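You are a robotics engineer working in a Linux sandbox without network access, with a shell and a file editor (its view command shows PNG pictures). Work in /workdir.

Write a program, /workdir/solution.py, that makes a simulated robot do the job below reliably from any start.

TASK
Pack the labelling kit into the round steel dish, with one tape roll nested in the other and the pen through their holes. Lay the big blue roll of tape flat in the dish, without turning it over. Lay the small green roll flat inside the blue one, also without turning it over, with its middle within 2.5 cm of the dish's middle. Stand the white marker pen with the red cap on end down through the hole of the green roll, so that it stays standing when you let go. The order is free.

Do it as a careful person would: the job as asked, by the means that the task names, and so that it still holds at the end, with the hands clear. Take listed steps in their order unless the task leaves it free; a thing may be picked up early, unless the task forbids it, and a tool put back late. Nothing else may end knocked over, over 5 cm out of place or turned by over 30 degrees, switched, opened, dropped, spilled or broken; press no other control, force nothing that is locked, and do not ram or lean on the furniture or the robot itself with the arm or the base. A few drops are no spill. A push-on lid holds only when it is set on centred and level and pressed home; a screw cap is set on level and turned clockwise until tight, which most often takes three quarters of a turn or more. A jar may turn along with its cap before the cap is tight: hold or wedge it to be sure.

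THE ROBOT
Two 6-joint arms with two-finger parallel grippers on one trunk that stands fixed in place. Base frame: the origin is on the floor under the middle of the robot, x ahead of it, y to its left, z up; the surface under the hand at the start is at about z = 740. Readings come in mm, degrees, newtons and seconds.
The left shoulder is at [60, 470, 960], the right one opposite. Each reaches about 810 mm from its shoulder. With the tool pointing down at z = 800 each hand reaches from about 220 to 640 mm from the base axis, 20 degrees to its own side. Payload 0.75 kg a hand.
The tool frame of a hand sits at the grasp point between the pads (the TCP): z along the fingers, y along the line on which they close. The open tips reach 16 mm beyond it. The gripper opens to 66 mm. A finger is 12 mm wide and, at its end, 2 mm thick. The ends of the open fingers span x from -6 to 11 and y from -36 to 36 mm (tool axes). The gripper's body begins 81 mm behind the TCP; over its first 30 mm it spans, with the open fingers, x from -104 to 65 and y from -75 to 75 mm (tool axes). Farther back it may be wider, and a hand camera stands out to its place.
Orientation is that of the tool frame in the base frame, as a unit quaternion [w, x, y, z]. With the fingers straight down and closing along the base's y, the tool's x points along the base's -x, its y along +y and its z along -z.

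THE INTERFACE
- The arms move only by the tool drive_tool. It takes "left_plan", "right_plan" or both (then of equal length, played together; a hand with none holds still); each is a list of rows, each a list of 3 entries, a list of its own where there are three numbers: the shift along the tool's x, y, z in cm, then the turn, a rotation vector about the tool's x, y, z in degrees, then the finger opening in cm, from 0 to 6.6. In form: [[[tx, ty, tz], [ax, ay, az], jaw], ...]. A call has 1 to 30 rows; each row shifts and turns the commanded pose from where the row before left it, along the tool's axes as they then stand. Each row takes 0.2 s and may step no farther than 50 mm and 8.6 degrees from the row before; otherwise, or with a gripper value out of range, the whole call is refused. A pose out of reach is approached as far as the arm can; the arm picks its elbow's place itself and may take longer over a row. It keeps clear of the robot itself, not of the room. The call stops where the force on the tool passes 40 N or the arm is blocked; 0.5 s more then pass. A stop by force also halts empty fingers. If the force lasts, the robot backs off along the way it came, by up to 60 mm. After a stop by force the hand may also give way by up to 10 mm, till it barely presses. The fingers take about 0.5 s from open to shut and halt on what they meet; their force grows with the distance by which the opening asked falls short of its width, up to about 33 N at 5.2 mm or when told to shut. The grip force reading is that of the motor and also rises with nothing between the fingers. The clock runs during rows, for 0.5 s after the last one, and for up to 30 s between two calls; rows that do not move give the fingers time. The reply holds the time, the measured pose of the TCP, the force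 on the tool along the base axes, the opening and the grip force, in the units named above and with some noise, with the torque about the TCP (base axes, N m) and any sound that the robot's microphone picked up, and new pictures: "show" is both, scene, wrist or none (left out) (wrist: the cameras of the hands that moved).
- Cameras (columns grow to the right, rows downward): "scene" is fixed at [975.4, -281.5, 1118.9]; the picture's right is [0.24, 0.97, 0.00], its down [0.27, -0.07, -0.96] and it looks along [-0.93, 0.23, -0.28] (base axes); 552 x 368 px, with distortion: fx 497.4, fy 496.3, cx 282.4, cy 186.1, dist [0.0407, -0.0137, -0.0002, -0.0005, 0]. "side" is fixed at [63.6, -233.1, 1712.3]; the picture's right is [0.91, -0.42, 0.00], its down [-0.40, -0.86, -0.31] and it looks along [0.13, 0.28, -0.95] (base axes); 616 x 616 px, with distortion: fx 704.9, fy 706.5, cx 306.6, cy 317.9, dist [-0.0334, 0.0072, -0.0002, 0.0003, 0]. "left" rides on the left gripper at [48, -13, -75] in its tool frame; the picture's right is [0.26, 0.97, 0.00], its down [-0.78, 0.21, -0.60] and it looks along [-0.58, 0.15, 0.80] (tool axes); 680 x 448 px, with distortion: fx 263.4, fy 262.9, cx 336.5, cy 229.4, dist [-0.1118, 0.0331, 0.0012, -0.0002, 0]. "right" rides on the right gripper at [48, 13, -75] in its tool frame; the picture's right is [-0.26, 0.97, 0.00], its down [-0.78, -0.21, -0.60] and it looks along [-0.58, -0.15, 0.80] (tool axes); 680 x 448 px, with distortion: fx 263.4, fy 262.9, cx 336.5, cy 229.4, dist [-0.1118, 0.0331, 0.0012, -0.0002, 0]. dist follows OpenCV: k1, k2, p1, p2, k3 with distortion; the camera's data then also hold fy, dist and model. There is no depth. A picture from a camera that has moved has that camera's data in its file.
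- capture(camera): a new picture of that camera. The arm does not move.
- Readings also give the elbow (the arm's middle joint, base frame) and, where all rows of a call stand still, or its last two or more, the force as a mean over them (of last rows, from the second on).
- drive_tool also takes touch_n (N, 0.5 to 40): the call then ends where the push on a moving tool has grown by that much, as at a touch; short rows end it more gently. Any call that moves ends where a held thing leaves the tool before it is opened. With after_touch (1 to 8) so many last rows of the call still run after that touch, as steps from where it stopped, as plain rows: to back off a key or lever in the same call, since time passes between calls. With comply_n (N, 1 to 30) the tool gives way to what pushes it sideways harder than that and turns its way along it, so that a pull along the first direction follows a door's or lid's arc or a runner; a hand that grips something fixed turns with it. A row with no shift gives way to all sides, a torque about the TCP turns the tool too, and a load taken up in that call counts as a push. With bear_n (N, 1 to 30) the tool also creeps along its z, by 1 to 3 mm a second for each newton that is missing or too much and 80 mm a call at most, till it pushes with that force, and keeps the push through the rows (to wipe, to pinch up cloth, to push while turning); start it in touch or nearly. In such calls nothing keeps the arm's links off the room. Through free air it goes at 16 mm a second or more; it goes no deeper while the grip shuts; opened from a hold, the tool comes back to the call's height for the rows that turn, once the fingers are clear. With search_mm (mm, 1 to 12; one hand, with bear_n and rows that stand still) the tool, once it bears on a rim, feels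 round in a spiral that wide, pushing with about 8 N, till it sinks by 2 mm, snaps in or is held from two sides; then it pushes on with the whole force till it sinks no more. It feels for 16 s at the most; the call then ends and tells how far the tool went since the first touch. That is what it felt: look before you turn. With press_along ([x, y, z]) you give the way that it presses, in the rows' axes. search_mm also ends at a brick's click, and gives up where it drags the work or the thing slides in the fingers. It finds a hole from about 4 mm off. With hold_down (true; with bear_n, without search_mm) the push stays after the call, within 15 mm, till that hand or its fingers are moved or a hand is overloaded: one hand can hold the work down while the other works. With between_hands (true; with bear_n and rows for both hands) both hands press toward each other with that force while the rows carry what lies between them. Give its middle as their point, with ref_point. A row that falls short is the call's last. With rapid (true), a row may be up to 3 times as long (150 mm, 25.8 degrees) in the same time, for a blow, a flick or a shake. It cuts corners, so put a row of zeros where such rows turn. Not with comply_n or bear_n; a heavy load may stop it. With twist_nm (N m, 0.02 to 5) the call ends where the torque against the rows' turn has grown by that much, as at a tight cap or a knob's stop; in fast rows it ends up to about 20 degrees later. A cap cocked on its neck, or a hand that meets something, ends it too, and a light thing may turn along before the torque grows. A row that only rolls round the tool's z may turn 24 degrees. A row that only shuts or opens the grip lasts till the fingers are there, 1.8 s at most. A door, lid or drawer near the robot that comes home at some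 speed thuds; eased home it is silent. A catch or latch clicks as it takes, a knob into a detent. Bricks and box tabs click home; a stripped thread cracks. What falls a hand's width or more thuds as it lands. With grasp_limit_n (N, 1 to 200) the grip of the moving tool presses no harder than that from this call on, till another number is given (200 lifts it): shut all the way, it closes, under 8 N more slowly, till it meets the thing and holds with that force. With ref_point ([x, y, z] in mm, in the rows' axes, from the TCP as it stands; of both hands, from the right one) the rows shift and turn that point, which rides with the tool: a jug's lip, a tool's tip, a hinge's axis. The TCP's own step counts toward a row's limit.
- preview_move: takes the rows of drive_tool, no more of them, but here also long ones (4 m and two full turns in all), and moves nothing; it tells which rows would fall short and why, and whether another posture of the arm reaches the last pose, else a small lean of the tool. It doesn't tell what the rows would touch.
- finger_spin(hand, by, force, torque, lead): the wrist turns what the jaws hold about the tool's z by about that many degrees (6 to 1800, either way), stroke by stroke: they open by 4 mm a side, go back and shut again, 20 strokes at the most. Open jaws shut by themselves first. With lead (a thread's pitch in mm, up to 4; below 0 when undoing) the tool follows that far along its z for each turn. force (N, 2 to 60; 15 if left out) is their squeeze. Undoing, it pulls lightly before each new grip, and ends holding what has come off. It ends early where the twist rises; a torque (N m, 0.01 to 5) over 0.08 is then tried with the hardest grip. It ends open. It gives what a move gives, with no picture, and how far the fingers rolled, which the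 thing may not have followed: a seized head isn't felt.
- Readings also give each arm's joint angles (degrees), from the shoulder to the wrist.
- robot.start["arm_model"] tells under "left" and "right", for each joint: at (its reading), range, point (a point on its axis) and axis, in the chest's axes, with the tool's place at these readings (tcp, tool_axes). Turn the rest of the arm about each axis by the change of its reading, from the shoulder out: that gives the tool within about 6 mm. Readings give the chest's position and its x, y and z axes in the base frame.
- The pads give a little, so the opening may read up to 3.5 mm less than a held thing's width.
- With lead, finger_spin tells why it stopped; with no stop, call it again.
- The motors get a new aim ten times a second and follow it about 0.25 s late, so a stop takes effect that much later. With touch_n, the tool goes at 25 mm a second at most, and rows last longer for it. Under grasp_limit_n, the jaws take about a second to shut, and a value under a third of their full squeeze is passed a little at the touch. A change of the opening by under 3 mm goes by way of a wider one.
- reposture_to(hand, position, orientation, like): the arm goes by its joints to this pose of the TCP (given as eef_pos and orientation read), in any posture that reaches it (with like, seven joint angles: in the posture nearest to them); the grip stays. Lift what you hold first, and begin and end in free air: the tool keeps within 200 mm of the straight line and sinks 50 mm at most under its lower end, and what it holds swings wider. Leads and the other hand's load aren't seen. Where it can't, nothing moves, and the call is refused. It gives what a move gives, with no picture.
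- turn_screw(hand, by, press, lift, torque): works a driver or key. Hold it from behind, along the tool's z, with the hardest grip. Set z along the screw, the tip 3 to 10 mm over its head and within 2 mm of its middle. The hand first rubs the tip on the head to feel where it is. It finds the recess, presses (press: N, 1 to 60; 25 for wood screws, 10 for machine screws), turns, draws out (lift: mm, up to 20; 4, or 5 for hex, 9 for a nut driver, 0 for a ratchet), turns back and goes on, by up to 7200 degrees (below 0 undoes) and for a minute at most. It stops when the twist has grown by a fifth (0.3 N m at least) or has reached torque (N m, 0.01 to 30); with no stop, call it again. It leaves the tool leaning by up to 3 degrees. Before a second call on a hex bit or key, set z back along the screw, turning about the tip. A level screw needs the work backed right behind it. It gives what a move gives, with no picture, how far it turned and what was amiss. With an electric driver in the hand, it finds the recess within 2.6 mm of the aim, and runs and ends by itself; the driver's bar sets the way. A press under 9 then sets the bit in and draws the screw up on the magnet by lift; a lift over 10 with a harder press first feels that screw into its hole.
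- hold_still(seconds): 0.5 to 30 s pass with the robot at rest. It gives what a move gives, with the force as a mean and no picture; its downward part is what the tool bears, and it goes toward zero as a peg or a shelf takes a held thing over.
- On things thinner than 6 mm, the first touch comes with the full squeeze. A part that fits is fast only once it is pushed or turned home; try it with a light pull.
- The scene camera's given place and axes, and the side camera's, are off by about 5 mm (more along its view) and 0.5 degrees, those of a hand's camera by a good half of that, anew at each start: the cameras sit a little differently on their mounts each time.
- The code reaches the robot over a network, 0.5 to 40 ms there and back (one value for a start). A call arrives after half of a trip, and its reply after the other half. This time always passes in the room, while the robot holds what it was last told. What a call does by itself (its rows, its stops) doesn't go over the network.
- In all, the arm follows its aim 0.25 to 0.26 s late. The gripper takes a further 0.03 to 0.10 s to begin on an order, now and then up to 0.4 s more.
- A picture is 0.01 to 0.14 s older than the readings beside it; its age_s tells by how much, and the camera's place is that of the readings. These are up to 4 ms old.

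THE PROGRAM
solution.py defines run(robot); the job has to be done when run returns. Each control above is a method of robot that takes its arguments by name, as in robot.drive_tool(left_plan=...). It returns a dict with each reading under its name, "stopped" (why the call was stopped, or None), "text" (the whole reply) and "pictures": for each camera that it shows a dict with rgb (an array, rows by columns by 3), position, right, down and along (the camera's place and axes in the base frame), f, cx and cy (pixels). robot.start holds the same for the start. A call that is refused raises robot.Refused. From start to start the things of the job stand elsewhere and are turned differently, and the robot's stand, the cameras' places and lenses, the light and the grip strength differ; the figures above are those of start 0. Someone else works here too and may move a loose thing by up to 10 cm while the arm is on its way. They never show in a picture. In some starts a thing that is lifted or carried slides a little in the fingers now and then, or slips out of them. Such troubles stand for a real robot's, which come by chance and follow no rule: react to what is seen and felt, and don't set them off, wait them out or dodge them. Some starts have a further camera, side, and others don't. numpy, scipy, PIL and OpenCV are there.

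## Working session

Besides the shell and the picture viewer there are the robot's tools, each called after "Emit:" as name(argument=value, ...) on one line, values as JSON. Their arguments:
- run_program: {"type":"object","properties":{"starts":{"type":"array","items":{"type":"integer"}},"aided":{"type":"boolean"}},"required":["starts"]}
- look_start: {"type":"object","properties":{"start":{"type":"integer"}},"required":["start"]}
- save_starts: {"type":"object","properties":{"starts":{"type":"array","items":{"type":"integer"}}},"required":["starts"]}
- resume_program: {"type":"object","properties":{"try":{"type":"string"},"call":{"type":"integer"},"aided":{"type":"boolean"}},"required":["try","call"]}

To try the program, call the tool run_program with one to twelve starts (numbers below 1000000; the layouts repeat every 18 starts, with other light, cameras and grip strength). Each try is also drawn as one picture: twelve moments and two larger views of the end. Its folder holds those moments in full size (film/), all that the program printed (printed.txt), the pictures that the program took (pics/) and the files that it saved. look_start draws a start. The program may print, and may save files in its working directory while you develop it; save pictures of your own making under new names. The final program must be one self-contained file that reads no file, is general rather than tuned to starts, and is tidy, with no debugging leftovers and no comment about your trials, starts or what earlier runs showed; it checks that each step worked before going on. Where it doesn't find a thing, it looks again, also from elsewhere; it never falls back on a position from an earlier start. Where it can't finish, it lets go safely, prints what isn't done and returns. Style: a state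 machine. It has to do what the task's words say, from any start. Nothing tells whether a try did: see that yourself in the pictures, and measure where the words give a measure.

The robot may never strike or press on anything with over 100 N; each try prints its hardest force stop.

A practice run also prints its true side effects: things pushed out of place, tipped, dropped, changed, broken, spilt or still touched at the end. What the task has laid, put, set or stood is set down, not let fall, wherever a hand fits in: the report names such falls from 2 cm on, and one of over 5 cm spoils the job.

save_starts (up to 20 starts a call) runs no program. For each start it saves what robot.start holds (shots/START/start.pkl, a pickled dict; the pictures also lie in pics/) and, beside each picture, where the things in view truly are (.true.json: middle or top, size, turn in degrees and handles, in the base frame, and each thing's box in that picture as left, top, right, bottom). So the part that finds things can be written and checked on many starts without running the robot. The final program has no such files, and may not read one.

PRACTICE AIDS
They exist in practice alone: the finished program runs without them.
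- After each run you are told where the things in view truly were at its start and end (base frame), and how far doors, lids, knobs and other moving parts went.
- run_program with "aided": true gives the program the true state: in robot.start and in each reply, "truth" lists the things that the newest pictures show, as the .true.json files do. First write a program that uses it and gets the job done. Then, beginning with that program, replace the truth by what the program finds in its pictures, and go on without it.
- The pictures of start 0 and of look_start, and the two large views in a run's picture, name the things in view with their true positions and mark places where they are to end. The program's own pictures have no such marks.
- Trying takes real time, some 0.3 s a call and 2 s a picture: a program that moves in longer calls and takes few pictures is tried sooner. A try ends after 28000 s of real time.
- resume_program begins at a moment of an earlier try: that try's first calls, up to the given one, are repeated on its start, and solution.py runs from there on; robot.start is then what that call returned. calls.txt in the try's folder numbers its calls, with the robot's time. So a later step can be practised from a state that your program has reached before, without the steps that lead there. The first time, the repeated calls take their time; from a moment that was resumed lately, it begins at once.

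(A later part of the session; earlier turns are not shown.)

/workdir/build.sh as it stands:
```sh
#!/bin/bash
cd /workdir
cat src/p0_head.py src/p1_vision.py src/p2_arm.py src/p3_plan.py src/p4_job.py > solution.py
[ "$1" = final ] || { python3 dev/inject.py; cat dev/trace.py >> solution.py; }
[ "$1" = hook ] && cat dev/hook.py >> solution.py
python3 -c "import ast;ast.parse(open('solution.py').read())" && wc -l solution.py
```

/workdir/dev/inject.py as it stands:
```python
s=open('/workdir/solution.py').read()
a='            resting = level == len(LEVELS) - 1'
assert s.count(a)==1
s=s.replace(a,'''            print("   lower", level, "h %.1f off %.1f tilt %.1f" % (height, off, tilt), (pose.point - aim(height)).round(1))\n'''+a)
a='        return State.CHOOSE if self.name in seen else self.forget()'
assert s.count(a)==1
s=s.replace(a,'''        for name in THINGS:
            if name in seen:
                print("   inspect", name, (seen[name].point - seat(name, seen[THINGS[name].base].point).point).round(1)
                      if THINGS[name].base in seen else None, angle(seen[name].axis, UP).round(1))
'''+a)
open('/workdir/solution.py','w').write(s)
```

View /workdir/runs/017_start202/film.png

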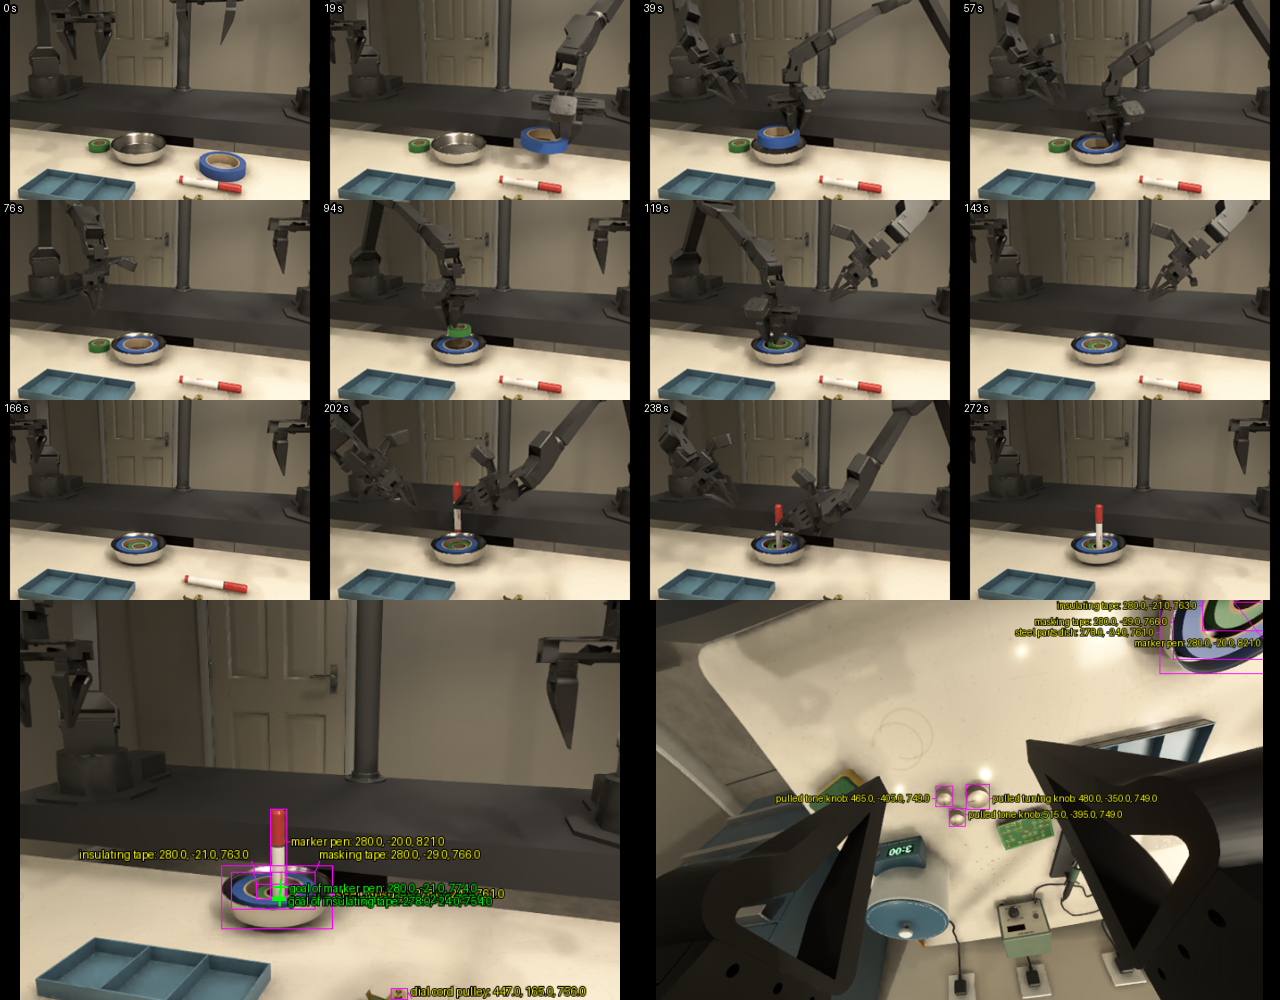

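```bash
cd /workdir; cp -r src src_v4; ./build.sh final; grep -n "print(\|open(\|truth\|pickle" solution.py; md5sum solution.py
```

```text
1261 solution.py
1154:                print("Not done:", task)
358d25323cd91a4f52d2347c4e8fb6f4  solution.py
```

Emit:
run_program(starts=[209,210,211,212,213,214,215,216,217,5006,7013,90011])

```text
start 209: the program ran to its end; ended at 321 s after 153 calls; force stops 0; side effects: none; picture: runs/018_start209/film.png
truly, at the start (base frame, mm): masking tape middle [288.0, 233.0, 752.0], turned -42.0 degrees; steel parts dish middle [320.0, 24.0, 761.0], turned 8.0 degrees; insulating tape middle [372.0, -343.0, 749.0], turned 4.0 degrees; parts dish top [320.0, 24.0, 754.0], turned 8.0 degrees; marker pen middle [435.0, 60.0, 749.0], turned -90.0 degrees; dial cord pulley middle [497.0, 115.0, 756.0], turned to 0.0 degrees (shut 0.0, open 360.0); three pulley bracket middle [505.0, 112.0, 753.0], turned -90.0 degrees; dial cord pulley middle [507.0, 133.0, 744.0], turned to -0.0 degrees (shut 0.0, open 360.0); snapped dial cord middle [547.0, 154.0, 751.0]; sorting tray middle [528.0, -135.0, 750.0], turned -90.0 degrees; 12.8 mm crowned washer middle [564.0, 196.0, 740.0], turned -56.0 degrees; snapped dial cord middle [600.0, 152.0, 748.0]; 12.8 mm crowned washer middle [561.0, 248.0, 740.0], turned -73.0 degrees; dial pointer carriage middle [538.0, 279.0, 747.0], turned -86.0 degrees; two pulley bracket middle [529.0, 310.0, 746.0], turned -90.0 degrees; zip bag middle [714.0, 8.0, 742.0], its own corners [[637.0, -72.0, 744.0], [798.0, -63.0, 745.0], [790.0, 86.0, 743.0], [630.0, 78.0, 745.0]], 100% lying open
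truly, at the end (base frame, mm): masking tape middle [321.0, 19.0, 766.0], turned 26.0 degrees; steel parts dish middle [320.0, 24.0, 761.0], turned 8.0 degrees; insulating tape middle [327.0, 23.0, 763.0], turned -12.0 degrees; parts dish top [320.0, 24.0, 754.0], turned 8.0 degrees; marker pen middle [325.0, 23.0, 821.0], turned -82.0 degrees; two pulley bracket middle [529.0, 310.0, 746.0], turned -90.0 degrees; pulled tuning knob middle [530.0, -400.0, 749.0], turned -90.0 degrees; pulled tone knob middle [515.0, -455.0, 749.0], turned -10.0 degrees; dial pointer carriage middle [538.0, 279.0, 747.0], turned -86.0 degrees; pulled tone knob middle [565.0, -445.0, 749.0], turned -50.0 degrees; 12.8 mm crowned washer middle [561.0, 248.0, 740.0], turned -73.0 degrees; dial cord pulley middle [497.0, 115.0, 756.0], turned to 0.0 degrees (shut 0.0, open 360.0); cross screwdriver middle [505.0, 560.0, 755.0], turned -82.0 degrees; 12.8 mm crowned washer middle [564.0, 196.0, 740.0], turned -56.0 degrees; snapped dial cord middle [547.0, 154.0, 751.0]; three pulley bracket middle [505.0, 112.0, 753.0], turned -90.0 degrees
truly, parts that move: dial cord pulley turns from 0 (shut) to 360 (open) degrees: 0 at the start, 0 to 0 on the way, 0 at the end; dial cord pulley turns from 0 (shut) to 360 (open) degrees: -0 at the start, -0 to -0 on the way, -0 at the end; dial cord pulley turns from 0 (shut) to 360 (open) degrees: -0 at the start, -0 to -0 on the way, -0 at the end; dial cord pulley turns from 0 (shut) to 360 (open) degrees: -0 at the start, -0 to -0 on the way, -0 at the end; dial cord pulley turns from 0 (shut) to 360 (open) degrees: -0 at the start, -0 to -0 on the way, -0 at the end; dial cord pulley turns from 0 (shut) to 360 (open) degrees: -0 at the start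, -0 to -0 on the way, 0 at the end

start 210: the program ran to its end; ended at 352 s after 162 calls; force stops 0; side effects: none; picture: runs/018_start210/film.png
truly, at the start (base frame, mm): masking tape middle [254.0, 202.0, 752.0], turned -91.0 degrees; steel parts dish middle [263.0, -10.0, 761.0], turned -89.0 degrees; insulating tape middle [308.0, -204.0, 749.0], turned 90.0 degrees; parts dish top [263.0, -10.0, 754.0], turned -89.0 degrees; marker pen middle [372.0, 15.0, 749.0], turned -99.0 degrees; dial cord pulley middle [447.0, 165.0, 756.0], turned to 0.0 degrees (shut 0.0, open 360.0); pulled tuning knob middle [480.0, -350.0, 749.0], turned -90.0 degrees; sorting tray middle [478.0, -85.0, 750.0], turned -90.0 degrees; three pulley bracket middle [455.0, 162.0, 753.0], turned -90.0 degrees; dial cord pulley middle [456.0, 167.0, 747.0], turned to -0.0 degrees (shut 0.0, open 360.0); dial cord pulley middle [457.0, 183.0, 744.0], turned to -0.0 degrees (shut 0.0, open 360.0); pulled tone knob middle [465.0, -405.0, 749.0], turned -10.0 degrees; snapped dial cord middle [497.0, 204.0, 751.0]; 6 mm pan head screw middle [496.0, 191.0, 742.0], turned -158.0 degrees; tuner circuit board middle [580.0, -275.0, 749.0], turned -82.0 degrees; 5 mm pan head screw middle [486.0, 213.0, 742.0], turned -81.0 degrees
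truly, at the end (base frame, mm): masking tape middle [266.0, -9.0, 766.0], turned -22.0 degrees; steel parts dish middle [264.0, -10.0, 761.0], turned -88.0 degrees; insulating tape middle [263.0, -16.0, 763.0], turned 62.0 degrees; parts dish top [264.0, -10.0, 754.0], turned -88.0 degrees; marker pen middle [265.0, -16.0, 821.0], turned 124.0 degrees; pulled tone knob middle [465.0, -405.0, 749.0], turned -10.0 degrees; pulled tuning knob middle [480.0, -350.0, 749.0], turned -90.0 degrees; pulled tone knob middle [515.0, -395.0, 749.0], turned -50.0 degrees; dial cord pulley middle [447.0, 165.0, 756.0], turned to 0.0 degrees (shut 0.0, open 360.0); dial cord pulley middle [457.0, 183.0, 744.0], turned to -0.0 degrees (shut 0.0, open 360.0); dial cord pulley middle [456.0, 167.0, 747.0], turned to -0.0 degrees (shut 0.0, open 360.0); snapped dial cord middle [497.0, 204.0, 751.0]; three pulley bracket middle [455.0, 162.0, 753.0], turned -90.0 degrees; sponge middle [420.0, -570.0, 756.0]; 6 mm pan head screw middle [496.0, 191.0, 742.0], turned -158.0 degrees; tuner circuit board middle [580.0, -275.0, 749.0], turned -82.0 degrees
truly, parts that move: dial cord pulley turns from 0 (shut) to 360 (open) degrees: 0 at the start, 0 to 0 on the way, 0 at the end; dial cord pulley turns from 0 (shut) to 360 (open) degrees: -0 at the start, -0 to -0 on the way, -0 at the end; dial cord pulley turns from 0 (shut) to 360 (open) degrees: -0 at the start, -0 to -0 on the way, -0 at the end; dial cord pulley turns from 0 (shut) to 360 (open) degrees: -0 at the start, -0 to -0 on the way, -0 at the end; dial cord pulley turns from 0 (shut) to 360 (open) degrees: -0 at the start, -0 to -0 on the way, -0 at the end

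start 211: the program ran to its end; ended at 267 s after 129 calls; force stops 0; side effects: none; picture: runs/018_start211/film.png
truly, at the start (base frame, mm): masking tape middle [278.0, 300.0, 752.0], turned -78.0 degrees; steel parts dish middle [360.0, 0.0, 761.0], turned -90.0 degrees; insulating tape middle [300.0, -160.0, 749.0], turned 147.0 degrees; parts dish top [360.0, 0.0, 754.0], turned -90.0 degrees; marker pen middle [415.0, 146.0, 749.0], turned 49.0 degrees; sorting tray middle [528.0, -35.0, 750.0], turned -90.0 degrees; dial cord pulley middle [497.0, 215.0, 756.0], turned to 0.0 degrees (shut 0.0, open 360.0); three pulley bracket middle [505.0, 212.0, 753.0], turned -90.0 degrees; dial cord pulley middle [507.0, 233.0, 744.0], turned to -0.0 degrees (shut 0.0, open 360.0); 7 mm pan head screw middle [492.0, 327.0, 742.0], turned -39.0 degrees; 7 mm pan head screw middle [498.0, 328.0, 742.0], turned -36.0 degrees; snapped dial cord middle [547.0, 254.0, 751.0]; 5 mm pan head screw middle [492.0, 339.0, 742.0], turned 93.0 degrees; 5 mm pan head screw middle [497.0, 335.0, 742.0], turned -8.0 degrees; 5 mm pan head screw middle [504.0, 325.0, 742.0], turned 119.0 degrees; 5 mm pan head screw middle [504.0, 331.0, 742.0], turned 174.0 degrees
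truly, at the end (base frame, mm): masking tape middle [358.0, 1.0, 766.0], turned -18.0 degrees; steel parts dish middle [358.0, 2.0, 761.0], turned -89.0 degrees; insulating tape middle [366.0, 2.0, 763.0], turned 73.0 degrees; parts dish top [358.0, 2.0, 754.0], turned -89.0 degrees; marker pen middle [366.0, 2.0, 821.0], turned -34.0 degrees; pulled tone knob middle [515.0, -355.0, 749.0], turned -10.0 degrees; sponge middle [470.0, -520.0, 756.0]; dial cord pulley middle [497.0, 215.0, 756.0], turned to 0.0 degrees (shut 0.0, open 360.0); pulled tuning knob middle [530.0, -300.0, 749.0], turned -90.0 degrees; dial cord pulley middle [520.0, 422.0, 749.0], turned to -0.0 degrees (shut 0.0, open 360.0); 5 mm pan head screw middle [520.0, 295.0, 742.0], turned 107.0 degrees; 7 mm pan head screw middle [527.0, 295.0, 742.0], turned 147.0 degrees; dial cord pulley middle [507.0, 233.0, 744.0], turned to -0.0 degrees (shut 0.0, open 360.0); two pulley bracket middle [530.0, 410.0, 746.0], turned -90.0 degrees; dial pointer carriage middle [538.0, 379.0, 747.0], turned -86.0 degrees; split washer middle [529.0, 284.0, 740.0], turned -28.0 degrees
truly, parts that move: dial cord pulley turns from 0 (shut) to 360 (open) degrees: 0 at the start, 0 to 0 on the way, 0 at the end; dial cord pulley turns from 0 (shut) to 360 (open) degrees: -0 at the start, -0 to -0 on the way, -0 at the end; dial cord pulley turns from 0 (shut) to 360 (open) degrees: 0 at the start, 0 to 0 on the way, 0 at the end; dial cord pulley turns from 0 (shut) to 360 (open) degrees: -0 at the start, -0 to -0 on the way, -0 at the end; dial cord pulley turns from 0 (shut) to 360 (open) degrees: -0 at the start, -0 to -0 on the way, -0 at the end; dial cord pulley turns from 0 (shut) to 360 (open) degrees: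 -0 at the start, -0 to -0 on the way, -0 at the end

start 212: the program ran to its end; ended at 296 s after 137 calls; force stops 0; side effects: none; picture: runs/018_start212/film.png
truly, at the start (base frame, mm): masking tape middle [329.0, 192.0, 752.0], turned -150.0 degrees; steel parts dish middle [302.0, -49.0, 761.0], turned -176.0 degrees; insulating tape middle [345.0, -195.0, 749.0], turned -10.0 degrees; parts dish top [302.0, -49.0, 754.0], turned -176.0 degrees; marker pen middle [323.0, 55.0, 749.0], turned 0.0 degrees; dial cord pulley middle [447.0, 165.0, 756.0], turned to 0.0 degrees (shut 0.0, open 360.0); three pulley bracket middle [455.0, 162.0, 753.0], turned -90.0 degrees; dial cord pulley middle [457.0, 183.0, 744.0], turned to -0.0 degrees (shut 0.0, open 360.0); snapped dial cord middle [497.0, 204.0, 751.0]; sorting tray middle [478.0, -85.0, 750.0], turned -90.0 degrees; 5 mm pan head screw middle [470.0, 245.0, 742.0], turned 107.0 degrees; 7 mm pan head screw middle [477.0, 245.0, 742.0], turned 147.0 degrees; 6 mm pan head screw middle [502.0, 238.0, 744.0], turned -68.0 degrees; dial cord spring middle [514.0, 223.0, 742.0], turned -19.0 degrees; 4 mm pan head screw middle [494.0, 256.0, 742.0], turned 17.0 degrees; snapped dial cord middle [550.0, 202.0, 748.0]
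truly, at the end (base frame, mm): masking tape middle [303.0, -51.0, 766.0], turned 18.0 degrees; steel parts dish middle [302.0, -48.0, 761.0], turned -176.0 degrees; insulating tape middle [309.0, -48.0, 763.0], turned -41.0 degrees; parts dish top [302.0, -48.0, 754.0], turned -176.0 degrees; marker pen middle [308.0, -46.0, 821.0], turned -107.0 degrees; 5 mm pan head screw middle [442.0, 289.0, 742.0], turned 93.0 degrees; pulled tone knob middle [465.0, -405.0, 749.0], turned -10.0 degrees; 4 mm pan head screw middle [449.0, 295.0, 742.0], turned -156.0 degrees; pulled tuning knob middle [480.0, -350.0, 749.0], turned -90.0 degrees; two pulley bracket middle [480.0, 360.0, 746.0], turned -90.0 degrees; dial pointer carriage middle [488.0, 329.0, 747.0], turned -86.0 degrees; 5 mm pan head screw middle [470.0, 245.0, 742.0], turned 107.0 degrees; 7 mm pan head screw middle [477.0, 245.0, 742.0], turned 147.0 degrees; pulled tone knob middle [515.0, -395.0, 749.0], turned -50.0 degrees; 4 mm pan head screw middle [494.0, 256.0, 742.0], turned 17.0 degrees; split washer middle [479.0, 234.0, 740.0], turned -28.0 degrees
truly, parts that move: dial cord pulley turns from 0 (shut) to 360 (open) degrees: 0 at the start, 0 to 0 on the way, 0 at the end; dial cord pulley turns from 0 (shut) to 360 (open) degrees: -0 at the start, -0 to -0 on the way, -0 at the end; dial cord pulley turns from 0 (shut) to 360 (open) degrees: -0 at the start, -0 to -0 on the way, -0 at the end; dial cord pulley turns from 0 (shut) to 360 (open) degrees: -0 at the start, -0 to -0 on the way, -0 at the end

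start 213: the program ran to its end; ended at 258 s after 122 calls; force stops 0; side effects: none; picture: runs/018_start213/film.png
truly, at the start (base frame, mm): masking tape middle [277.0, 172.0, 752.0], turned -44.0 degrees; steel parts dish middle [283.0, -27.0, 761.0], turned -6.0 degrees; insulating tape middle [408.0, -224.0, 749.0], turned 40.0 degrees; parts dish top [283.0, -27.0, 754.0], turned -6.0 degrees; marker pen middle [419.0, 19.0, 749.0], turned -92.0 degrees; dial cord pulley middle [497.0, 165.0, 756.0], turned to 0.0 degrees (shut 0.0, open 360.0); three pulley bracket middle [505.0, 162.0, 753.0], turned -90.0 degrees; dial cord pulley middle [507.0, 183.0, 744.0], turned to -0.0 degrees (shut 0.0, open 360.0); snapped dial cord middle [547.0, 204.0, 751.0]; pulled tuning knob middle [530.0, -350.0, 749.0], turned -90.0 degrees; 7 mm pan head screw middle [527.0, 245.0, 742.0], turned 147.0 degrees; pulled tone knob middle [515.0, -405.0, 749.0], turned -10.0 degrees; sorting tray middle [528.0, -85.0, 750.0], turned -90.0 degrees; dial cord spring middle [564.0, 223.0, 742.0], turned -19.0 degrees; 12.8 mm crowned washer middle [564.0, 246.0, 740.0], turned -56.0 degrees; pulled tone knob middle [565.0, -395.0, 749.0], turned -50.0 degrees
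truly, at the end (base frame, mm): masking tape middle [287.0, -31.0, 766.0], turned 7.0 degrees; steel parts dish middle [283.0, -27.0, 761.0], turned -5.0 degrees; insulating tape middle [288.0, -23.0, 763.0], turned -50.0 degrees; parts dish top [283.0, -27.0, 754.0], turned -5.0 degrees; marker pen middle [290.0, -24.0, 821.0], turned 108.0 degrees; dial cord pulley middle [520.0, 372.0, 749.0], turned to -0.0 degrees (shut 0.0, open 360.0); pulled tone knob middle [515.0, -405.0, 749.0], turned -10.0 degrees; pulled tuning knob middle [530.0, -350.0, 749.0], turned -90.0 degrees; two pulley bracket middle [530.0, 360.0, 746.0], turned -90.0 degrees; dial pointer carriage middle [538.0, 329.0, 747.0], turned -86.0 degrees; dial cord pulley middle [550.0, 351.0, 749.0], turned to -0.0 degrees (shut 0.0, open 360.0); pulled tone knob middle [565.0, -395.0, 749.0], turned -50.0 degrees; 12.8 mm crowned washer middle [561.0, 298.0, 740.0], turned -73.0 degrees; sponge middle [470.0, -570.0, 756.0]; three pulley bracket middle [505.0, 162.0, 753.0], turned -90.0 degrees; snapped dial cord middle [547.0, 204.0, 751.0]
truly, parts that move: dial cord pulley turns from 0 (shut) to 360 (open) degrees: 0 at the start, 0 to 0 on the way, 0 at the end; dial cord pulley turns from 0 (shut) to 360 (open) degrees: -0 at the start, -0 to -0 on the way, -0 at the end; dial cord pulley turns from 0 (shut) to 360 (open) degrees: -0 at the start, -0 to -0 on the way, -0 at the end; dial cord pulley turns from 0 (shut) to 360 (open) degrees: -0 at the start, -0 to -0 on the way, -0 at the end; dial cord pulley turns from 0 (shut) to 360 (open) degrees: -0 at the start, -0 to -0 on the way, -0 at the end; dial cord pulley turns from 0 (shut) to 360 (open) degrees: 0 at the start, 0 to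 0 on the way, -0 at the end

start 214: the program ran to its end; ended at 261 s after 125 calls; force stops 0; side effects: none; picture: runs/018_start214/film.png
truly, at the start (base frame, mm): masking tape middle [246.0, 177.0, 752.0], turned 58.0 degrees; steel parts dish middle [279.0, -19.0, 761.0], turned -96.0 degrees; insulating tape middle [320.0, -245.0, 749.0], turned -66.0 degrees; parts dish top [279.0, -19.0, 754.0], turned -96.0 degrees; marker pen middle [365.0, 175.0, 749.0], turned -81.0 degrees; sorting tray middle [478.0, -85.0, 750.0], turned -90.0 degrees; pulled tuning knob middle [480.0, -350.0, 749.0], turned -90.0 degrees; dial cord pulley middle [447.0, 165.0, 756.0], turned to 0.0 degrees (shut 0.0, open 360.0); tuner circuit board middle [580.0, -275.0, 749.0], turned -82.0 degrees; three pulley bracket middle [455.0, 162.0, 753.0], turned -90.0 degrees; dial cord pulley middle [456.0, 167.0, 747.0], turned to -0.0 degrees (shut 0.0, open 360.0); dial cord pulley middle [457.0, 183.0, 744.0], turned to -0.0 degrees (shut 0.0, open 360.0); pulled tone knob middle [465.0, -405.0, 749.0], turned -10.0 degrees; pulled tone knob middle [515.0, -395.0, 749.0], turned -50.0 degrees; snapped dial cord middle [497.0, 204.0, 751.0]; 6 mm pan head screw middle [496.0, 191.0, 742.0], turned -158.0 degrees
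truly, at the end (base frame, mm): masking tape middle [285.0, -24.0, 766.0], turned 129.0 degrees; steel parts dish middle [280.0, -21.0, 761.0], turned -96.0 degrees; insulating tape middle [279.0, -21.0, 763.0], turned -157.0 degrees; parts dish top [280.0, -21.0, 754.0], turned -96.0 degrees; marker pen middle [278.0, -21.0, 821.0], turned -96.0 degrees; 7 mm pan head screw middle [442.0, 277.0, 742.0], turned -39.0 degrees; pulled tone knob middle [465.0, -405.0, 749.0], turned -10.0 degrees; 5 mm pan head screw middle [447.0, 285.0, 742.0], turned -8.0 degrees; 12.2 mm crowned washer middle [457.0, 302.0, 743.0], turned -19.0 degrees; 7 mm pan head screw middle [448.0, 278.0, 742.0], turned -36.0 degrees; 7 mm pan head screw middle [454.0, 287.0, 742.0], turned 114.0 degrees; pulled tuning knob middle [480.0, -350.0, 749.0], turned -90.0 degrees; 5 mm pan head screw middle [454.0, 281.0, 742.0], turned 174.0 degrees; 5 mm pan head screw middle [454.0, 275.0, 742.0], turned 119.0 degrees; 6 mm pan head screw middle [462.0, 279.0, 742.0], turned -112.0 degrees; 6 mm pan head screw middle [467.0, 281.0, 742.0], turned 79.0 degrees
truly, parts that move: dial cord pulley turns from 0 (shut) to 360 (open) degrees: 0 at the start, 0 to 0 on the way, 0 at the end; dial cord pulley turns from 0 (shut) to 360 (open) degrees: -0 at the start, -0 to -0 on the way, -0 at the end; dial cord pulley turns from 0 (shut) to 360 (open) degrees: -0 at the start, -0 to -0 on the way, -0 at the end; dial cord pulley turns from 0 (shut) to 360 (open) degrees: -0 at the start, -0 to -0 on the way, -0 at the end

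start 215: the program ran to its end; ended at 246 s after 121 calls; force stops 0; side effects: none; picture: runs/018_start215/film.png
truly, at the start (base frame, mm): masking tape middle [290.0, 230.0, 752.0], turned -100.0 degrees; steel parts dish middle [380.0, 30.0, 761.0], turned -3.0 degrees; insulating tape middle [343.0, -126.0, 749.0], turned 98.0 degrees; parts dish top [380.0, 30.0, 754.0], turned -3.0 degrees; marker pen middle [419.0, 214.0, 749.0], turned -105.0 degrees; dial cord pulley middle [497.0, 215.0, 756.0], turned to 0.0 degrees (shut 0.0, open 360.0); three pulley bracket middle [505.0, 212.0, 753.0], turned -90.0 degrees; dial cord pulley middle [507.0, 233.0, 744.0], turned to -0.0 degrees (shut 0.0, open 360.0); 7 mm pan head screw middle [492.0, 327.0, 742.0], turned -39.0 degrees; 7 mm pan head screw middle [498.0, 328.0, 742.0], turned -36.0 degrees; snapped dial cord middle [547.0, 254.0, 751.0]; 5 mm pan head screw middle [504.0, 325.0, 742.0], turned 119.0 degrees; 5 mm pan head screw middle [492.0, 339.0, 742.0], turned 93.0 degrees; 7 mm pan head screw middle [527.0, 295.0, 742.0], turned 147.0 degrees; 5 mm pan head screw middle [504.0, 331.0, 742.0], turned 174.0 degrees; 6 mm pan head screw middle [512.0, 329.0, 742.0], turned -112.0 degrees
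truly, at the end (base frame, mm): masking tape middle [381.0, 26.0, 766.0], turned -1.0 degrees; steel parts dish middle [380.0, 30.0, 761.0], turned -3.0 degrees; insulating tape middle [384.0, 33.0, 763.0], turned 104.0 degrees; parts dish top [380.0, 30.0, 754.0], turned -3.0 degrees; marker pen middle [382.0, 34.0, 821.0], turned -82.0 degrees; pulled tone knob middle [515.0, -355.0, 749.0], turned -10.0 degrees; dial cord pulley middle [497.0, 215.0, 756.0], turned to 0.0 degrees (shut 0.0, open 360.0); sponge middle [470.0, -520.0, 756.0]; pulled tuning knob middle [530.0, -300.0, 749.0], turned -90.0 degrees; two pulley bracket middle [530.0, 410.0, 746.0], turned -90.0 degrees; dial cord pulley middle [507.0, 233.0, 744.0], turned to -0.0 degrees (shut 0.0, open 360.0); dial pointer carriage middle [538.0, 379.0, 747.0], turned -86.0 degrees; dial cord pulley middle [506.0, 217.0, 747.0], turned to -0.0 degrees (shut 0.0, open 360.0); three pulley bracket middle [505.0, 212.0, 753.0], turned -90.0 degrees; 5 mm pan head screw middle [536.0, 263.0, 742.0], turned -81.0 degrees; 6 mm pan head screw middle [539.0, 268.0, 742.0], turned -65.0 degrees
truly, parts that move: dial cord pulley turns from 0 (shut) to 360 (open) degrees: 0 at the start, 0 to 0 on the way, 0 at the end; dial cord pulley turns from 0 (shut) to 360 (open) degrees: -0 at the start, -0 to -0 on the way, -0 at the end; dial cord pulley turns from 0 (shut) to 360 (open) degrees: -0 at the start, -0 to -0 on the way, -0 at the end; dial cord pulley turns from 0 (shut) to 360 (open) degrees: 0 at the start, 0 to 0 on the way, 0 at the end

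start 216: the program ran to its end; ended at 297 s after 144 calls; force stops 0; side effects: none; picture: runs/018_start216/film.png
truly, at the start (base frame, mm): masking tape middle [266.0, 202.0, 752.0], turned 118.0 degrees; steel parts dish middle [284.0, -115.0, 761.0], turned -36.0 degrees; insulating tape middle [246.0, -273.0, 749.0], turned 166.0 degrees; parts dish top [284.0, -115.0, 754.0], turned -36.0 degrees; marker pen middle [345.0, 57.0, 749.0], turned -4.0 degrees; pulled tuning knob middle [480.0, -350.0, 749.0], turned -90.0 degrees; pulled tone knob middle [465.0, -405.0, 749.0], turned -10.0 degrees; pulled tone knob middle [515.0, -395.0, 749.0], turned -50.0 degrees; sorting tray middle [478.0, -85.0, 750.0], turned -90.0 degrees; dial cord pulley middle [447.0, 165.0, 756.0], turned to 0.0 degrees (shut 0.0, open 360.0); tuner circuit board middle [580.0, -275.0, 749.0], turned -82.0 degrees; three pulley bracket middle [455.0, 162.0, 753.0], turned -90.0 degrees; snapped dial cord middle [497.0, 204.0, 751.0]; bath lid middle [650.0, -530.0, 871.0], turned -90.0 degrees; sponge middle [420.0, -570.0, 756.0]; soldering iron rest middle [690.0, -180.0, 766.0], turned -10.0 degrees
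truly, at the end (base frame, mm): masking tape middle [288.0, -117.0, 766.0], turned -1.0 degrees; steel parts dish middle [284.0, -115.0, 761.0], turned -36.0 degrees; insulating tape middle [282.0, -122.0, 763.0], turned 133.0 degrees; parts dish top [284.0, -115.0, 754.0], turned -36.0 degrees; marker pen middle [283.0, -120.0, 821.0], turned -106.0 degrees; 5 mm pan head screw middle [442.0, 289.0, 742.0], turned 93.0 degrees; 7 mm pan head screw middle [449.0, 303.0, 742.0], turned 179.0 degrees; 5 mm pan head screw middle [454.0, 299.0, 745.0], turned -96.0 degrees; 8 mm pan head screw middle [456.0, 303.0, 746.0], turned 52.0 degrees; pulled tone knob middle [465.0, -405.0, 749.0], turned -10.0 degrees; 4 mm pan head screw middle [449.0, 295.0, 742.0], turned -156.0 degrees; 5 mm pan head screw middle [449.0, 290.0, 742.0], turned 68.0 degrees; dial cord pulley middle [470.0, 372.0, 749.0], turned to -0.0 degrees (shut 0.0, open 360.0); 12.2 mm crowned washer middle [457.0, 302.0, 743.0], turned -19.0 degrees; 4 mm pan head screw middle [454.0, 294.0, 742.0], turned 53.0 degrees; pulled tuning knob middle [480.0, -350.0, 749.0], turned -90.0 degrees
truly, parts that move: dial cord pulley turns from 0 (shut) to 360 (open) degrees: 0 at the start, 0 to 0 on the way, -0 at the end; dial cord pulley turns from 0 (shut) to 360 (open) degrees: 0 at the start, 0 to 0 on the way, 0 at the end; dial cord pulley turns from 0 (shut) to 360 (open) degrees: -0 at the start, -0 to -0 on the way, -0 at the end; dial cord pulley turns from 0 (shut) to 360 (open) degrees: -0 at the start, -0 to -0 on the way, -0 at the end; dial cord pulley turns from 0 (shut) to 360 (open) degrees: -0 at the start, -0 to -0 on the way, -0 at the end; dial cord pulley turns from 0 (shut) to 360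 (open) degrees: -0 at the start, -0 to -0 on the way, -0 at the end

start 217: the program ran to its end; ended at 279 s after 134 calls; force stops 0; side effects: none; picture: runs/018_start217/film.png
truly, at the start (base frame, mm): masking tape middle [297.0, 189.0, 752.0], turned -148.0 degrees; steel parts dish middle [305.0, -10.0, 761.0], turned -77.0 degrees; insulating tape middle [336.0, -170.0, 749.0], turned -136.0 degrees; parts dish top [305.0, -10.0, 754.0], turned -77.0 degrees; marker pen middle [449.0, 36.0, 749.0], turned -93.0 degrees; dial cord pulley middle [497.0, 165.0, 756.0], turned to 0.0 degrees (shut 0.0, open 360.0); three pulley bracket middle [505.0, 162.0, 753.0], turned -90.0 degrees; dial cord pulley middle [507.0, 183.0, 744.0], turned to -0.0 degrees (shut 0.0, open 360.0); snapped dial cord middle [547.0, 204.0, 751.0]; sorting tray middle [528.0, -85.0, 750.0], turned -90.0 degrees; 7 mm pan head screw middle [498.0, 278.0, 742.0], turned -36.0 degrees; 8 mm pan head screw middle [506.0, 303.0, 746.0], turned 52.0 degrees; 7 mm pan head screw middle [499.0, 303.0, 742.0], turned 179.0 degrees; 12.8 mm crowned washer middle [561.0, 298.0, 740.0], turned -73.0 degrees; dial pointer carriage middle [538.0, 329.0, 747.0], turned -86.0 degrees; pulled tuning knob middle [530.0, -350.0, 749.0], turned -90.0 degrees
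truly, at the end (base frame, mm): masking tape middle [307.0, -12.0, 766.0], turned -88.0 degrees; steel parts dish middle [305.0, -10.0, 761.0], turned -77.0 degrees; insulating tape middle [313.0, -9.0, 763.0], turned 174.0 degrees; parts dish top [305.0, -10.0, 754.0], turned -77.0 degrees; marker pen middle [314.0, -6.0, 821.0], turned 102.0 degrees; pulled tone knob middle [515.0, -405.0, 749.0], turned -10.0 degrees; pulled tuning knob middle [530.0, -350.0, 749.0], turned -90.0 degrees; dial pointer carriage middle [538.0, 329.0, 747.0], turned -86.0 degrees; dial cord pulley middle [497.0, 165.0, 756.0], turned to 0.0 degrees (shut 0.0, open 360.0); pulled tone knob middle [565.0, -395.0, 749.0], turned -50.0 degrees; sponge middle [470.0, -570.0, 756.0]; three pulley bracket middle [505.0, 162.0, 753.0], turned -90.0 degrees; snapped dial cord middle [547.0, 204.0, 751.0]; tuner circuit board middle [630.0, -275.0, 749.0], turned -82.0 degrees; bath start button middle [595.0, -565.0, 774.0], slid to -0.0 (shut 0.0, open 2.0); sorting tray middle [528.0, -85.0, 750.0], turned -90.0 degrees
truly, parts that move: dial cord pulley turns from 0 (shut) to 360 (open) degrees: 0 at the start, 0 to 0 on the way, 0 at the end; dial cord pulley turns from 0 (shut) to 360 (open) degrees: -0 at the start, -0 to -0 on the way, -0 at the end; dial cord pulley turns from 0 (shut) to 360 (open) degrees: -0 at the start, -0 to -0 on the way, -0 at the end; dial cord pulley turns from 0 (shut) to 360 (open) degrees: -0 at the start, -0 to -0 on the way, -0 at the end; dial cord pulley turns from 0 (shut) to 360 (open) degrees: 0 at the start, 0 to 0 on the way, 0 at the end; bath start button slides from 0 (shut) to 2 (open) mm: -0 at the start, -0 to -0 on the way, -0 at the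 end

start 5006: the program ran to its end; ended at 246 s after 123 calls; force stops 0; side effects: none; picture: runs/018_start5006/film.png
truly, at the start (base frame, mm): masking tape middle [274.0, 166.0, 752.0], turned -123.0 degrees; steel parts dish middle [280.0, -60.0, 761.0], turned 100.0 degrees; insulating tape middle [348.0, -201.0, 749.0], turned 31.0 degrees; parts dish top [280.0, -60.0, 754.0], turned 100.0 degrees; marker pen middle [392.0, 174.0, 749.0], turned 100.0 degrees; dial cord pulley middle [447.0, 165.0, 756.0], turned to 0.0 degrees (shut 0.0, open 360.0); three pulley bracket middle [455.0, 162.0, 753.0], turned -90.0 degrees; dial cord pulley middle [457.0, 183.0, 744.0], turned to -0.0 degrees (shut 0.0, open 360.0); snapped dial cord middle [497.0, 204.0, 751.0]; 7 mm pan head screw middle [477.0, 245.0, 742.0], turned 147.0 degrees; sorting tray middle [478.0, -85.0, 750.0], turned -90.0 degrees; 6 mm pan head screw middle [518.0, 207.0, 742.0], turned 88.0 degrees; 7 mm pan head screw middle [442.0, 277.0, 742.0], turned -39.0 degrees; 6 mm pan head screw middle [522.0, 202.0, 742.0], turned 72.0 degrees; 6 mm pan head screw middle [502.0, 238.0, 744.0], turned -68.0 degrees; 7 mm pan head screw middle [448.0, 278.0, 742.0], turned -36.0 degrees
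truly, at the end (base frame, mm): masking tape middle [285.0, -63.0, 766.0], turned -80.0 degrees; steel parts dish middle [281.0, -60.0, 761.0], turned 99.0 degrees; insulating tape middle [281.0, -57.0, 763.0], turned -62.0 degrees; parts dish top [281.0, -60.0, 754.0], turned 99.0 degrees; marker pen middle [280.0, -57.0, 821.0], turned -111.0 degrees; pulled tone knob middle [465.0, -405.0, 749.0], turned -10.0 degrees; pulled tuning knob middle [480.0, -350.0, 749.0], turned -90.0 degrees; two pulley bracket middle [480.0, 360.0, 746.0], turned -90.0 degrees; dial pointer carriage middle [488.0, 329.0, 747.0], turned -86.0 degrees; 7 mm pan head screw middle [487.0, 312.0, 742.0], turned 6.0 degrees; 13 mm flat washer middle [473.0, 279.0, 740.0], turned -39.0 degrees; 5 mm pan head screw middle [470.0, 245.0, 742.0], turned 107.0 degrees; 7 mm pan head screw middle [477.0, 245.0, 742.0], turned 147.0 degrees; 6 mm pan head screw middle [508.0, 308.0, 742.0], turned -10.0 degrees; pulled tone knob middle [515.0, -395.0, 749.0], turned -50.0 degrees; split washer middle [479.0, 234.0, 740.0], turned -28.0 degrees
truly, parts that move: dial cord pulley turns from 0 (shut) to 360 (open) degrees: 0 at the start, 0 to 0 on the way, 0 at the end; dial cord pulley turns from 0 (shut) to 360 (open) degrees: -0 at the start, -0 to -0 on the way, -0 at the end; dial cord pulley turns from 0 (shut) to 360 (open) degrees: -0 at the start, -0 to -0 on the way, -0 at the end; dial cord pulley turns from 0 (shut) to 360 (open) degrees: -0 at the start, -0 to -0 on the way, -0 at the end; dial cord pulley turns from 0 (shut) to 360 (open) degrees: -0 at the start, -0 to -0 on the way, -0 at the end

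start 7013: the program ran to its end; ended at 331 s after 156 calls; force stops 0; side effects: none; picture: runs/018_start7013/film.png
truly, at the start (base frame, mm): masking tape middle [288.0, 233.0, 752.0], turned -42.0 degrees; steel parts dish middle [320.0, 24.0, 761.0], turned 8.0 degrees; insulating tape middle [372.0, -343.0, 749.0], turned 4.0 degrees; parts dish top [320.0, 24.0, 754.0], turned 8.0 degrees; marker pen middle [435.0, 60.0, 749.0], turned -90.0 degrees; dial cord pulley middle [497.0, 115.0, 756.0], turned to 0.0 degrees (shut 0.0, open 360.0); three pulley bracket middle [505.0, 112.0, 753.0], turned -90.0 degrees; dial cord pulley middle [507.0, 133.0, 744.0], turned to -0.0 degrees (shut 0.0, open 360.0); snapped dial cord middle [547.0, 154.0, 751.0]; 5 mm pan head screw middle [536.0, 163.0, 742.0], turned -81.0 degrees; 7 mm pan head screw middle [527.0, 195.0, 742.0], turned 147.0 degrees; 5 mm pan head screw middle [540.0, 184.0, 742.0], turned -66.0 degrees; 6 mm pan head screw middle [530.0, 215.0, 742.0], turned 149.0 degrees; 7 mm pan head screw middle [535.0, 212.0, 742.0], turned 1.0 degrees; dial cord spring middle [564.0, 173.0, 742.0], turned -19.0 degrees; sorting tray middle [528.0, -135.0, 750.0], turned -90.0 degrees
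truly, at the end (base frame, mm): masking tape middle [318.0, 19.0, 766.0], turned 149.0 degrees; steel parts dish middle [320.0, 24.0, 761.0], turned 8.0 degrees; insulating tape middle [324.0, 21.0, 763.0], turned -7.0 degrees; parts dish top [320.0, 24.0, 754.0], turned 8.0 degrees; marker pen middle [322.0, 23.0, 821.0], turned -90.0 degrees; two pulley bracket middle [530.0, 310.0, 746.0], turned -90.0 degrees; pulled tuning knob middle [530.0, -400.0, 749.0], turned -90.0 degrees; pulled tone knob middle [515.0, -455.0, 749.0], turned -10.0 degrees; dial pointer carriage middle [538.0, 279.0, 747.0], turned -86.0 degrees; dial cord pulley middle [550.0, 301.0, 749.0], turned to -0.0 degrees (shut 0.0, open 360.0); 4 mm pan head screw middle [547.0, 288.0, 742.0], turned -164.0 degrees; pulled tone knob middle [565.0, -445.0, 749.0], turned -50.0 degrees; dial cord pulley middle [497.0, 115.0, 756.0], turned to 0.0 degrees (shut 0.0, open 360.0); cross screwdriver middle [505.0, 560.0, 755.0], turned -82.0 degrees; dial cord pulley middle [506.0, 117.0, 747.0], turned to -0.0 degrees (shut 0.0, open 360.0); snapped dial cord middle [547.0, 154.0, 751.0]
truly, parts that move: dial cord pulley turns from 0 (shut) to 360 (open) degrees: 0 at the start, 0 to 0 on the way, 0 at the end; dial cord pulley turns from 0 (shut) to 360 (open) degrees: -0 at the start, -0 to -0 on the way, -0 at the end; dial cord pulley turns from 0 (shut) to 360 (open) degrees: -0 at the start, -0 to -0 on the way, -0 at the end; dial cord pulley turns from 0 (shut) to 360 (open) degrees: -0 at the start, -0 to -0 on the way, -0 at the end; dial cord pulley turns from 0 (shut) to 360 (open) degrees: -0 at the start, -0 to -0 on the way, -0 at the end; receiver tuning knob turns from 0 (shut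) to 270 (open) degrees: 0 at the start, 0 to 0 on the way, 0 at the end; receiver volume knob turns from 0 (shut) to 270 (open) degrees: 0 at the start, 0 to 0 on the way, 0 at the end; receiver band knob turns from 0 (shut) to 120 (open) degrees: 0 at the start, 0 to 0 on the way, 0 at the end

start 90011: the program ran to its end; ended at 321 s after 156 calls; force stops 0; side effects: none; picture: runs/018_start90011/film.png
truly, at the start (base frame, mm): masking tape middle [288.0, 233.0, 752.0], turned -42.0 degrees; steel parts dish middle [320.0, 24.0, 761.0], turned 8.0 degrees; insulating tape middle [372.0, -343.0, 749.0], turned 4.0 degrees; parts dish top [320.0, 24.0, 754.0], turned 8.0 degrees; marker pen middle [435.0, 60.0, 749.0], turned -90.0 degrees; sorting tray middle [528.0, -135.0, 750.0], turned -90.0 degrees; dial cord pulley middle [497.0, 115.0, 756.0], turned to 0.0 degrees (shut 0.0, open 360.0); three pulley bracket middle [505.0, 112.0, 753.0], turned -90.0 degrees; dial cord pulley middle [506.0, 117.0, 747.0], turned to -0.0 degrees (shut 0.0, open 360.0); dial cord pulley middle [507.0, 133.0, 744.0], turned to -0.0 degrees (shut 0.0, open 360.0); 7 mm pan head screw middle [492.0, 227.0, 742.0], turned -39.0 degrees; 7 mm pan head screw middle [498.0, 228.0, 742.0], turned -36.0 degrees; 5 mm pan head screw middle [492.0, 239.0, 742.0], turned 93.0 degrees; 5 mm pan head screw middle [497.0, 235.0, 742.0], turned -8.0 degrees; 5 mm pan head screw middle [504.0, 225.0, 742.0], turned 119.0 degrees; snapped dial cord middle [547.0, 154.0, 751.0]
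truly, at the end (base frame, mm): masking tape middle [323.0, 22.0, 766.0], turned 35.0 degrees; steel parts dish middle [320.0, 24.0, 761.0], turned 8.0 degrees; insulating tape middle [330.0, 24.0, 763.0], turned -9.0 degrees; parts dish top [320.0, 24.0, 754.0], turned 8.0 degrees; marker pen middle [329.0, 24.0, 821.0], turned -87.0 degrees; dial cord pulley middle [520.0, 322.0, 749.0], turned to -0.0 degrees (shut 0.0, open 360.0); 7 mm pan head screw middle [492.0, 227.0, 742.0], turned -39.0 degrees; two pulley bracket middle [530.0, 310.0, 746.0], turned -90.0 degrees; 7 mm pan head screw middle [498.0, 228.0, 742.0], turned -36.0 degrees; pulled tuning knob middle [530.0, -400.0, 749.0], turned -90.0 degrees; pulled tone knob middle [515.0, -455.0, 749.0], turned -10.0 degrees; dial pointer carriage middle [538.0, 279.0, 747.0], turned -86.0 degrees; dial cord pulley middle [550.0, 301.0, 749.0], turned to -0.0 degrees (shut 0.0, open 360.0); pulled tone knob middle [565.0, -445.0, 749.0], turned -50.0 degrees; 12.8 mm crowned washer middle [561.0, 248.0, 740.0], turned -73.0 degrees; dial cord pulley middle [497.0, 115.0, 756.0], turned to 0.0 degrees (shut 0.0, open 360.0)
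truly, parts that move: dial cord pulley turns from 0 (shut) to 360 (open) degrees: 0 at the start, 0 to 0 on the way, 0 at the end; dial cord pulley turns from 0 (shut) to 360 (open) degrees: -0 at the start, -0 to -0 on the way, -0 at the end; dial cord pulley turns from 0 (shut) to 360 (open) degrees: -0 at the start, -0 to -0 on the way, -0 at the end; dial cord pulley turns from 0 (shut) to 360 (open) degrees: -0 at the start, -0 to -0 on the way, -0 at the end; dial cord pulley turns from 0 (shut) to 360 (open) degrees: -0 at the start, -0 to -0 on the way, -0 at the end; dial cord pulley turns from 0 (shut) to 360 (open) degrees: -0 at the start, -0 to -0 on the way, -0 at the end
```

```bash
cd /workdir; ls runs/018_start209/film | tr '\n' ' '; echo; ls runs/018_start209/pics | head -5; cut -d' ' -f4- runs/018_start*/calls.txt | sort | uniq -c | sort -rn | head; for d in runs/018_start*; do echo "$d printed:[$(cat $d/printed.txt)] same:$(cmp -s $d/solution.py solution.py && echo y)"; ls $d/pics | grep -v json | sed 's/\..*//; s/^0*//; s/_left/L/; s/_right/R/; s/_scene/ SCENE/; s/_side/ SIDE/' | tr '\n' ' '; echo; done
```

```text
00_0s.png 01_17s.png 02_36s.png 03_58s.png 04_80s.png 05_103s.png 06_124s.png 07_147s.png 08_180s.png 09_232s.png 10_275s.png 11_321s.png 
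000_left.json
000_left.png
000_right.json
000_right.png
000_scene.json
   1660 drive_tool
      2 capture
runs/018_start209 printed:[] same:y
L R  SCENE  SIDE 4L 7L 9L 18R 20R 24R 27R 30R 33R 37R 39R 49R 51R 54R 56R 59R 67L 69L 73L 75L 79L 82L 85L 88L 97L 99L 102L 104L 106L 120L 122L 124L 133R 135R 138R 141R 144R 146R 150R 152R 155R 158R 161R 163R 167R 169R 172R 174R 183R 185R 
runs/018_start210 printed:[] same:y
L R  SCENE  SIDE 4L 7L 12L 14L 17L 19L 28R 30R 34R 37R 40R 43R 47R 49R 59R 61R 64R 66R 69R 77L 79L 82L 84L 88L 90L 94L 96L 100L 102L 111L 113L 116L 121R 123R 126R 136L 138L 141L 144L 147L 149L 153L 155L 166L 168L 171L 174L 177L 179L 183L 185L 194L 196L 
runs/018_start211 printed:[] same:y
L R  SCENE  SIDE 4L 7L 9L 18R 20R 23R 25R 29R 32R 35R 38R 42R 45R 54R 56R 59R 61R 64R 72L 74L 78L 80L 84L 86L 90L 92L 101L 103L 107L 109L 111L 121R 123R 127R 129R 133R 135R 138R 141R 144R 146R 155R 157R 
runs/018_start212 printed:[] same:y
L R  SCENE  SIDE 4L 7L 9L 19R 21R 25R 28R 31R 34R 38R 40R 51R 54R 57R 59R 62R 70L 72L 76L 78L 82L 85L 88L 91L 100L 102L 105L 107L 110L 112L 125L 127L 129L 138R 140R 143R 146R 149R 151R 155R 157R 165R 167R 
runs/018_start213 printed:[] same:y
L R  SCENE  SIDE 4L 6L 9L 17R 19R 23R 26R 29R 32R 36R 38R 48R 50R 53R 55R 58R 67L 69L 73L 75L 79L 82L 85L 88L 96L 99L 104R 107R 109R 120L 123L 126L 128L 132L 134L 138L 140L 148L 151L 
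runs/018_start214 printed:[] same:y
L R  SCENE  SIDE 4L 7L 9L 18R 20R 24R 27R 30R 33R 37R 39R 49R 51R 54R 56R 59R 68L 70L 74L 76L 80L 83L 86L 89L 97L 100L 103L 105L 107L 117R 120R 123R 126R 129R 131R 135R 137R 141R 143R 152R 155R 
runs/018_start215 printed:[] same:y
L R  SCENE  SIDE 4L 7L 9L 18R 20R 24R 27R 30R 33R 37R 39R 49R 51R 54R 56R 59R 67L 69L 73L 75L 79L 82L 85L 88L 98L 100L 103L 105L 107L 117R 120R 123R 126R 129R 131R 135R 137R 147R 149R 
runs/018_start216 printed:[] same:y
L R  SCENE  SIDE 4L 7L 12L 14L 17L 19L 28R 30R 34R 37R 40R 43R 46R 49R 53R 56R 59R 62R 73R 75R 78R 81R 83R 91L 93L 97L 99L 103L 105L 109L 111L 120L 122L 125L 127L 129L 138R 140R 143R 146R 149R 151R 155R 157R 160R 163R 173R 175R 
runs/018_start217 printed:[] same:y
L R  SCENE  SIDE 4L 7L 12L 14L 17L 19L 28R 30R 34R 37R 40R 43R 47R 49R 59R 61R 64R 66R 69R 78L 80L 84L 86L 90L 92L 96L 98L 107L 109L 114R 116R 119R 127L 130L 133L 135L 139L 141L 144L 147L 150L 152L 161L 163L 
runs/018_start5006 printed:[] same:y
L R  SCENE  SIDE 4L 7L 9L 18R 20R 24R 27R 30R 33R 37R 39R 49R 51R 54R 56R 59R 68L 70L 74L 76L 80L 83L 86L 89L 97L 100L 102L 105L 107L 116R 118R 121R 124R 127R 130R 133R 135R 139R 141R 150R 152R 
runs/018_start7013 printed:[] same:y
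L R  SCENE  SIDE 4L 7L 12L 14L 17L 19L 29R 31R 35R 38R 41R 44R 48R 50R 61R 64R 67R 69R 72R 80L 82L 86L 88L 92L 94L 98L 100L 103L 106L 115L 117L 120L 122L 124L 141L 143L 146L 154R 156R 160R 162R 165R 167R 171R 173R 176R 178R 187R 189R 
runs/018_start90011 printed:[] same:y
L R  SCENE  SIDE 4L 6L 9L 16 SCENE 17 SIDE 19L 22L 24L 33R 35R 39R 42R 45R 48R 52R 54R 64R 66R 69R 71R 74R 82L 84L 88L 90L 94L 96L 100L 102L 106L 108L 117L 119L 124R 129L 132L 134L 146L 148L 150L 158R 160R 163R 165R 169R 171R 175R 177R 186R 188R 
```

```bash
cd /workdir; python3 - <<'EOF'
import glob
from PIL import Image, ImageDraw
ds=sorted(glob.glob('runs/018_start*'),key=lambda d:int(d.split('start')[1]))
W,H=400,267; m=Image.new('RGB',(4*W,3*H))
for i,d in enumerate(ds):
    im=Image.open(sorted(glob.glob(d+'/film/11_*'))[0]).convert('RGB').resize((W,H)); ImageDraw.Draw(im).text((4,4),d.split('_')[1],fill='yellow')
    m.paste(im,(i%4*W,i//4*H))
m.save('v/ends018.png')
EOF
cd dev; python3 - <<'EOF'
from PIL import Image
import glob
fs=[glob.glob(f'../runs/018_start90011/pics/{n:03d}_*.png')[0] for n in (4,9,17,19)]
m=Image.new('RGB',(1600,330))
for i,f in enumerate(fs):
    im=Image.open(f).convert('RGB'); im.thumbnail((400,330)); m.paste(im,(400*i,0))
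m.save('../v/slip90011.png')
EOF
```

```text
(no output)
```

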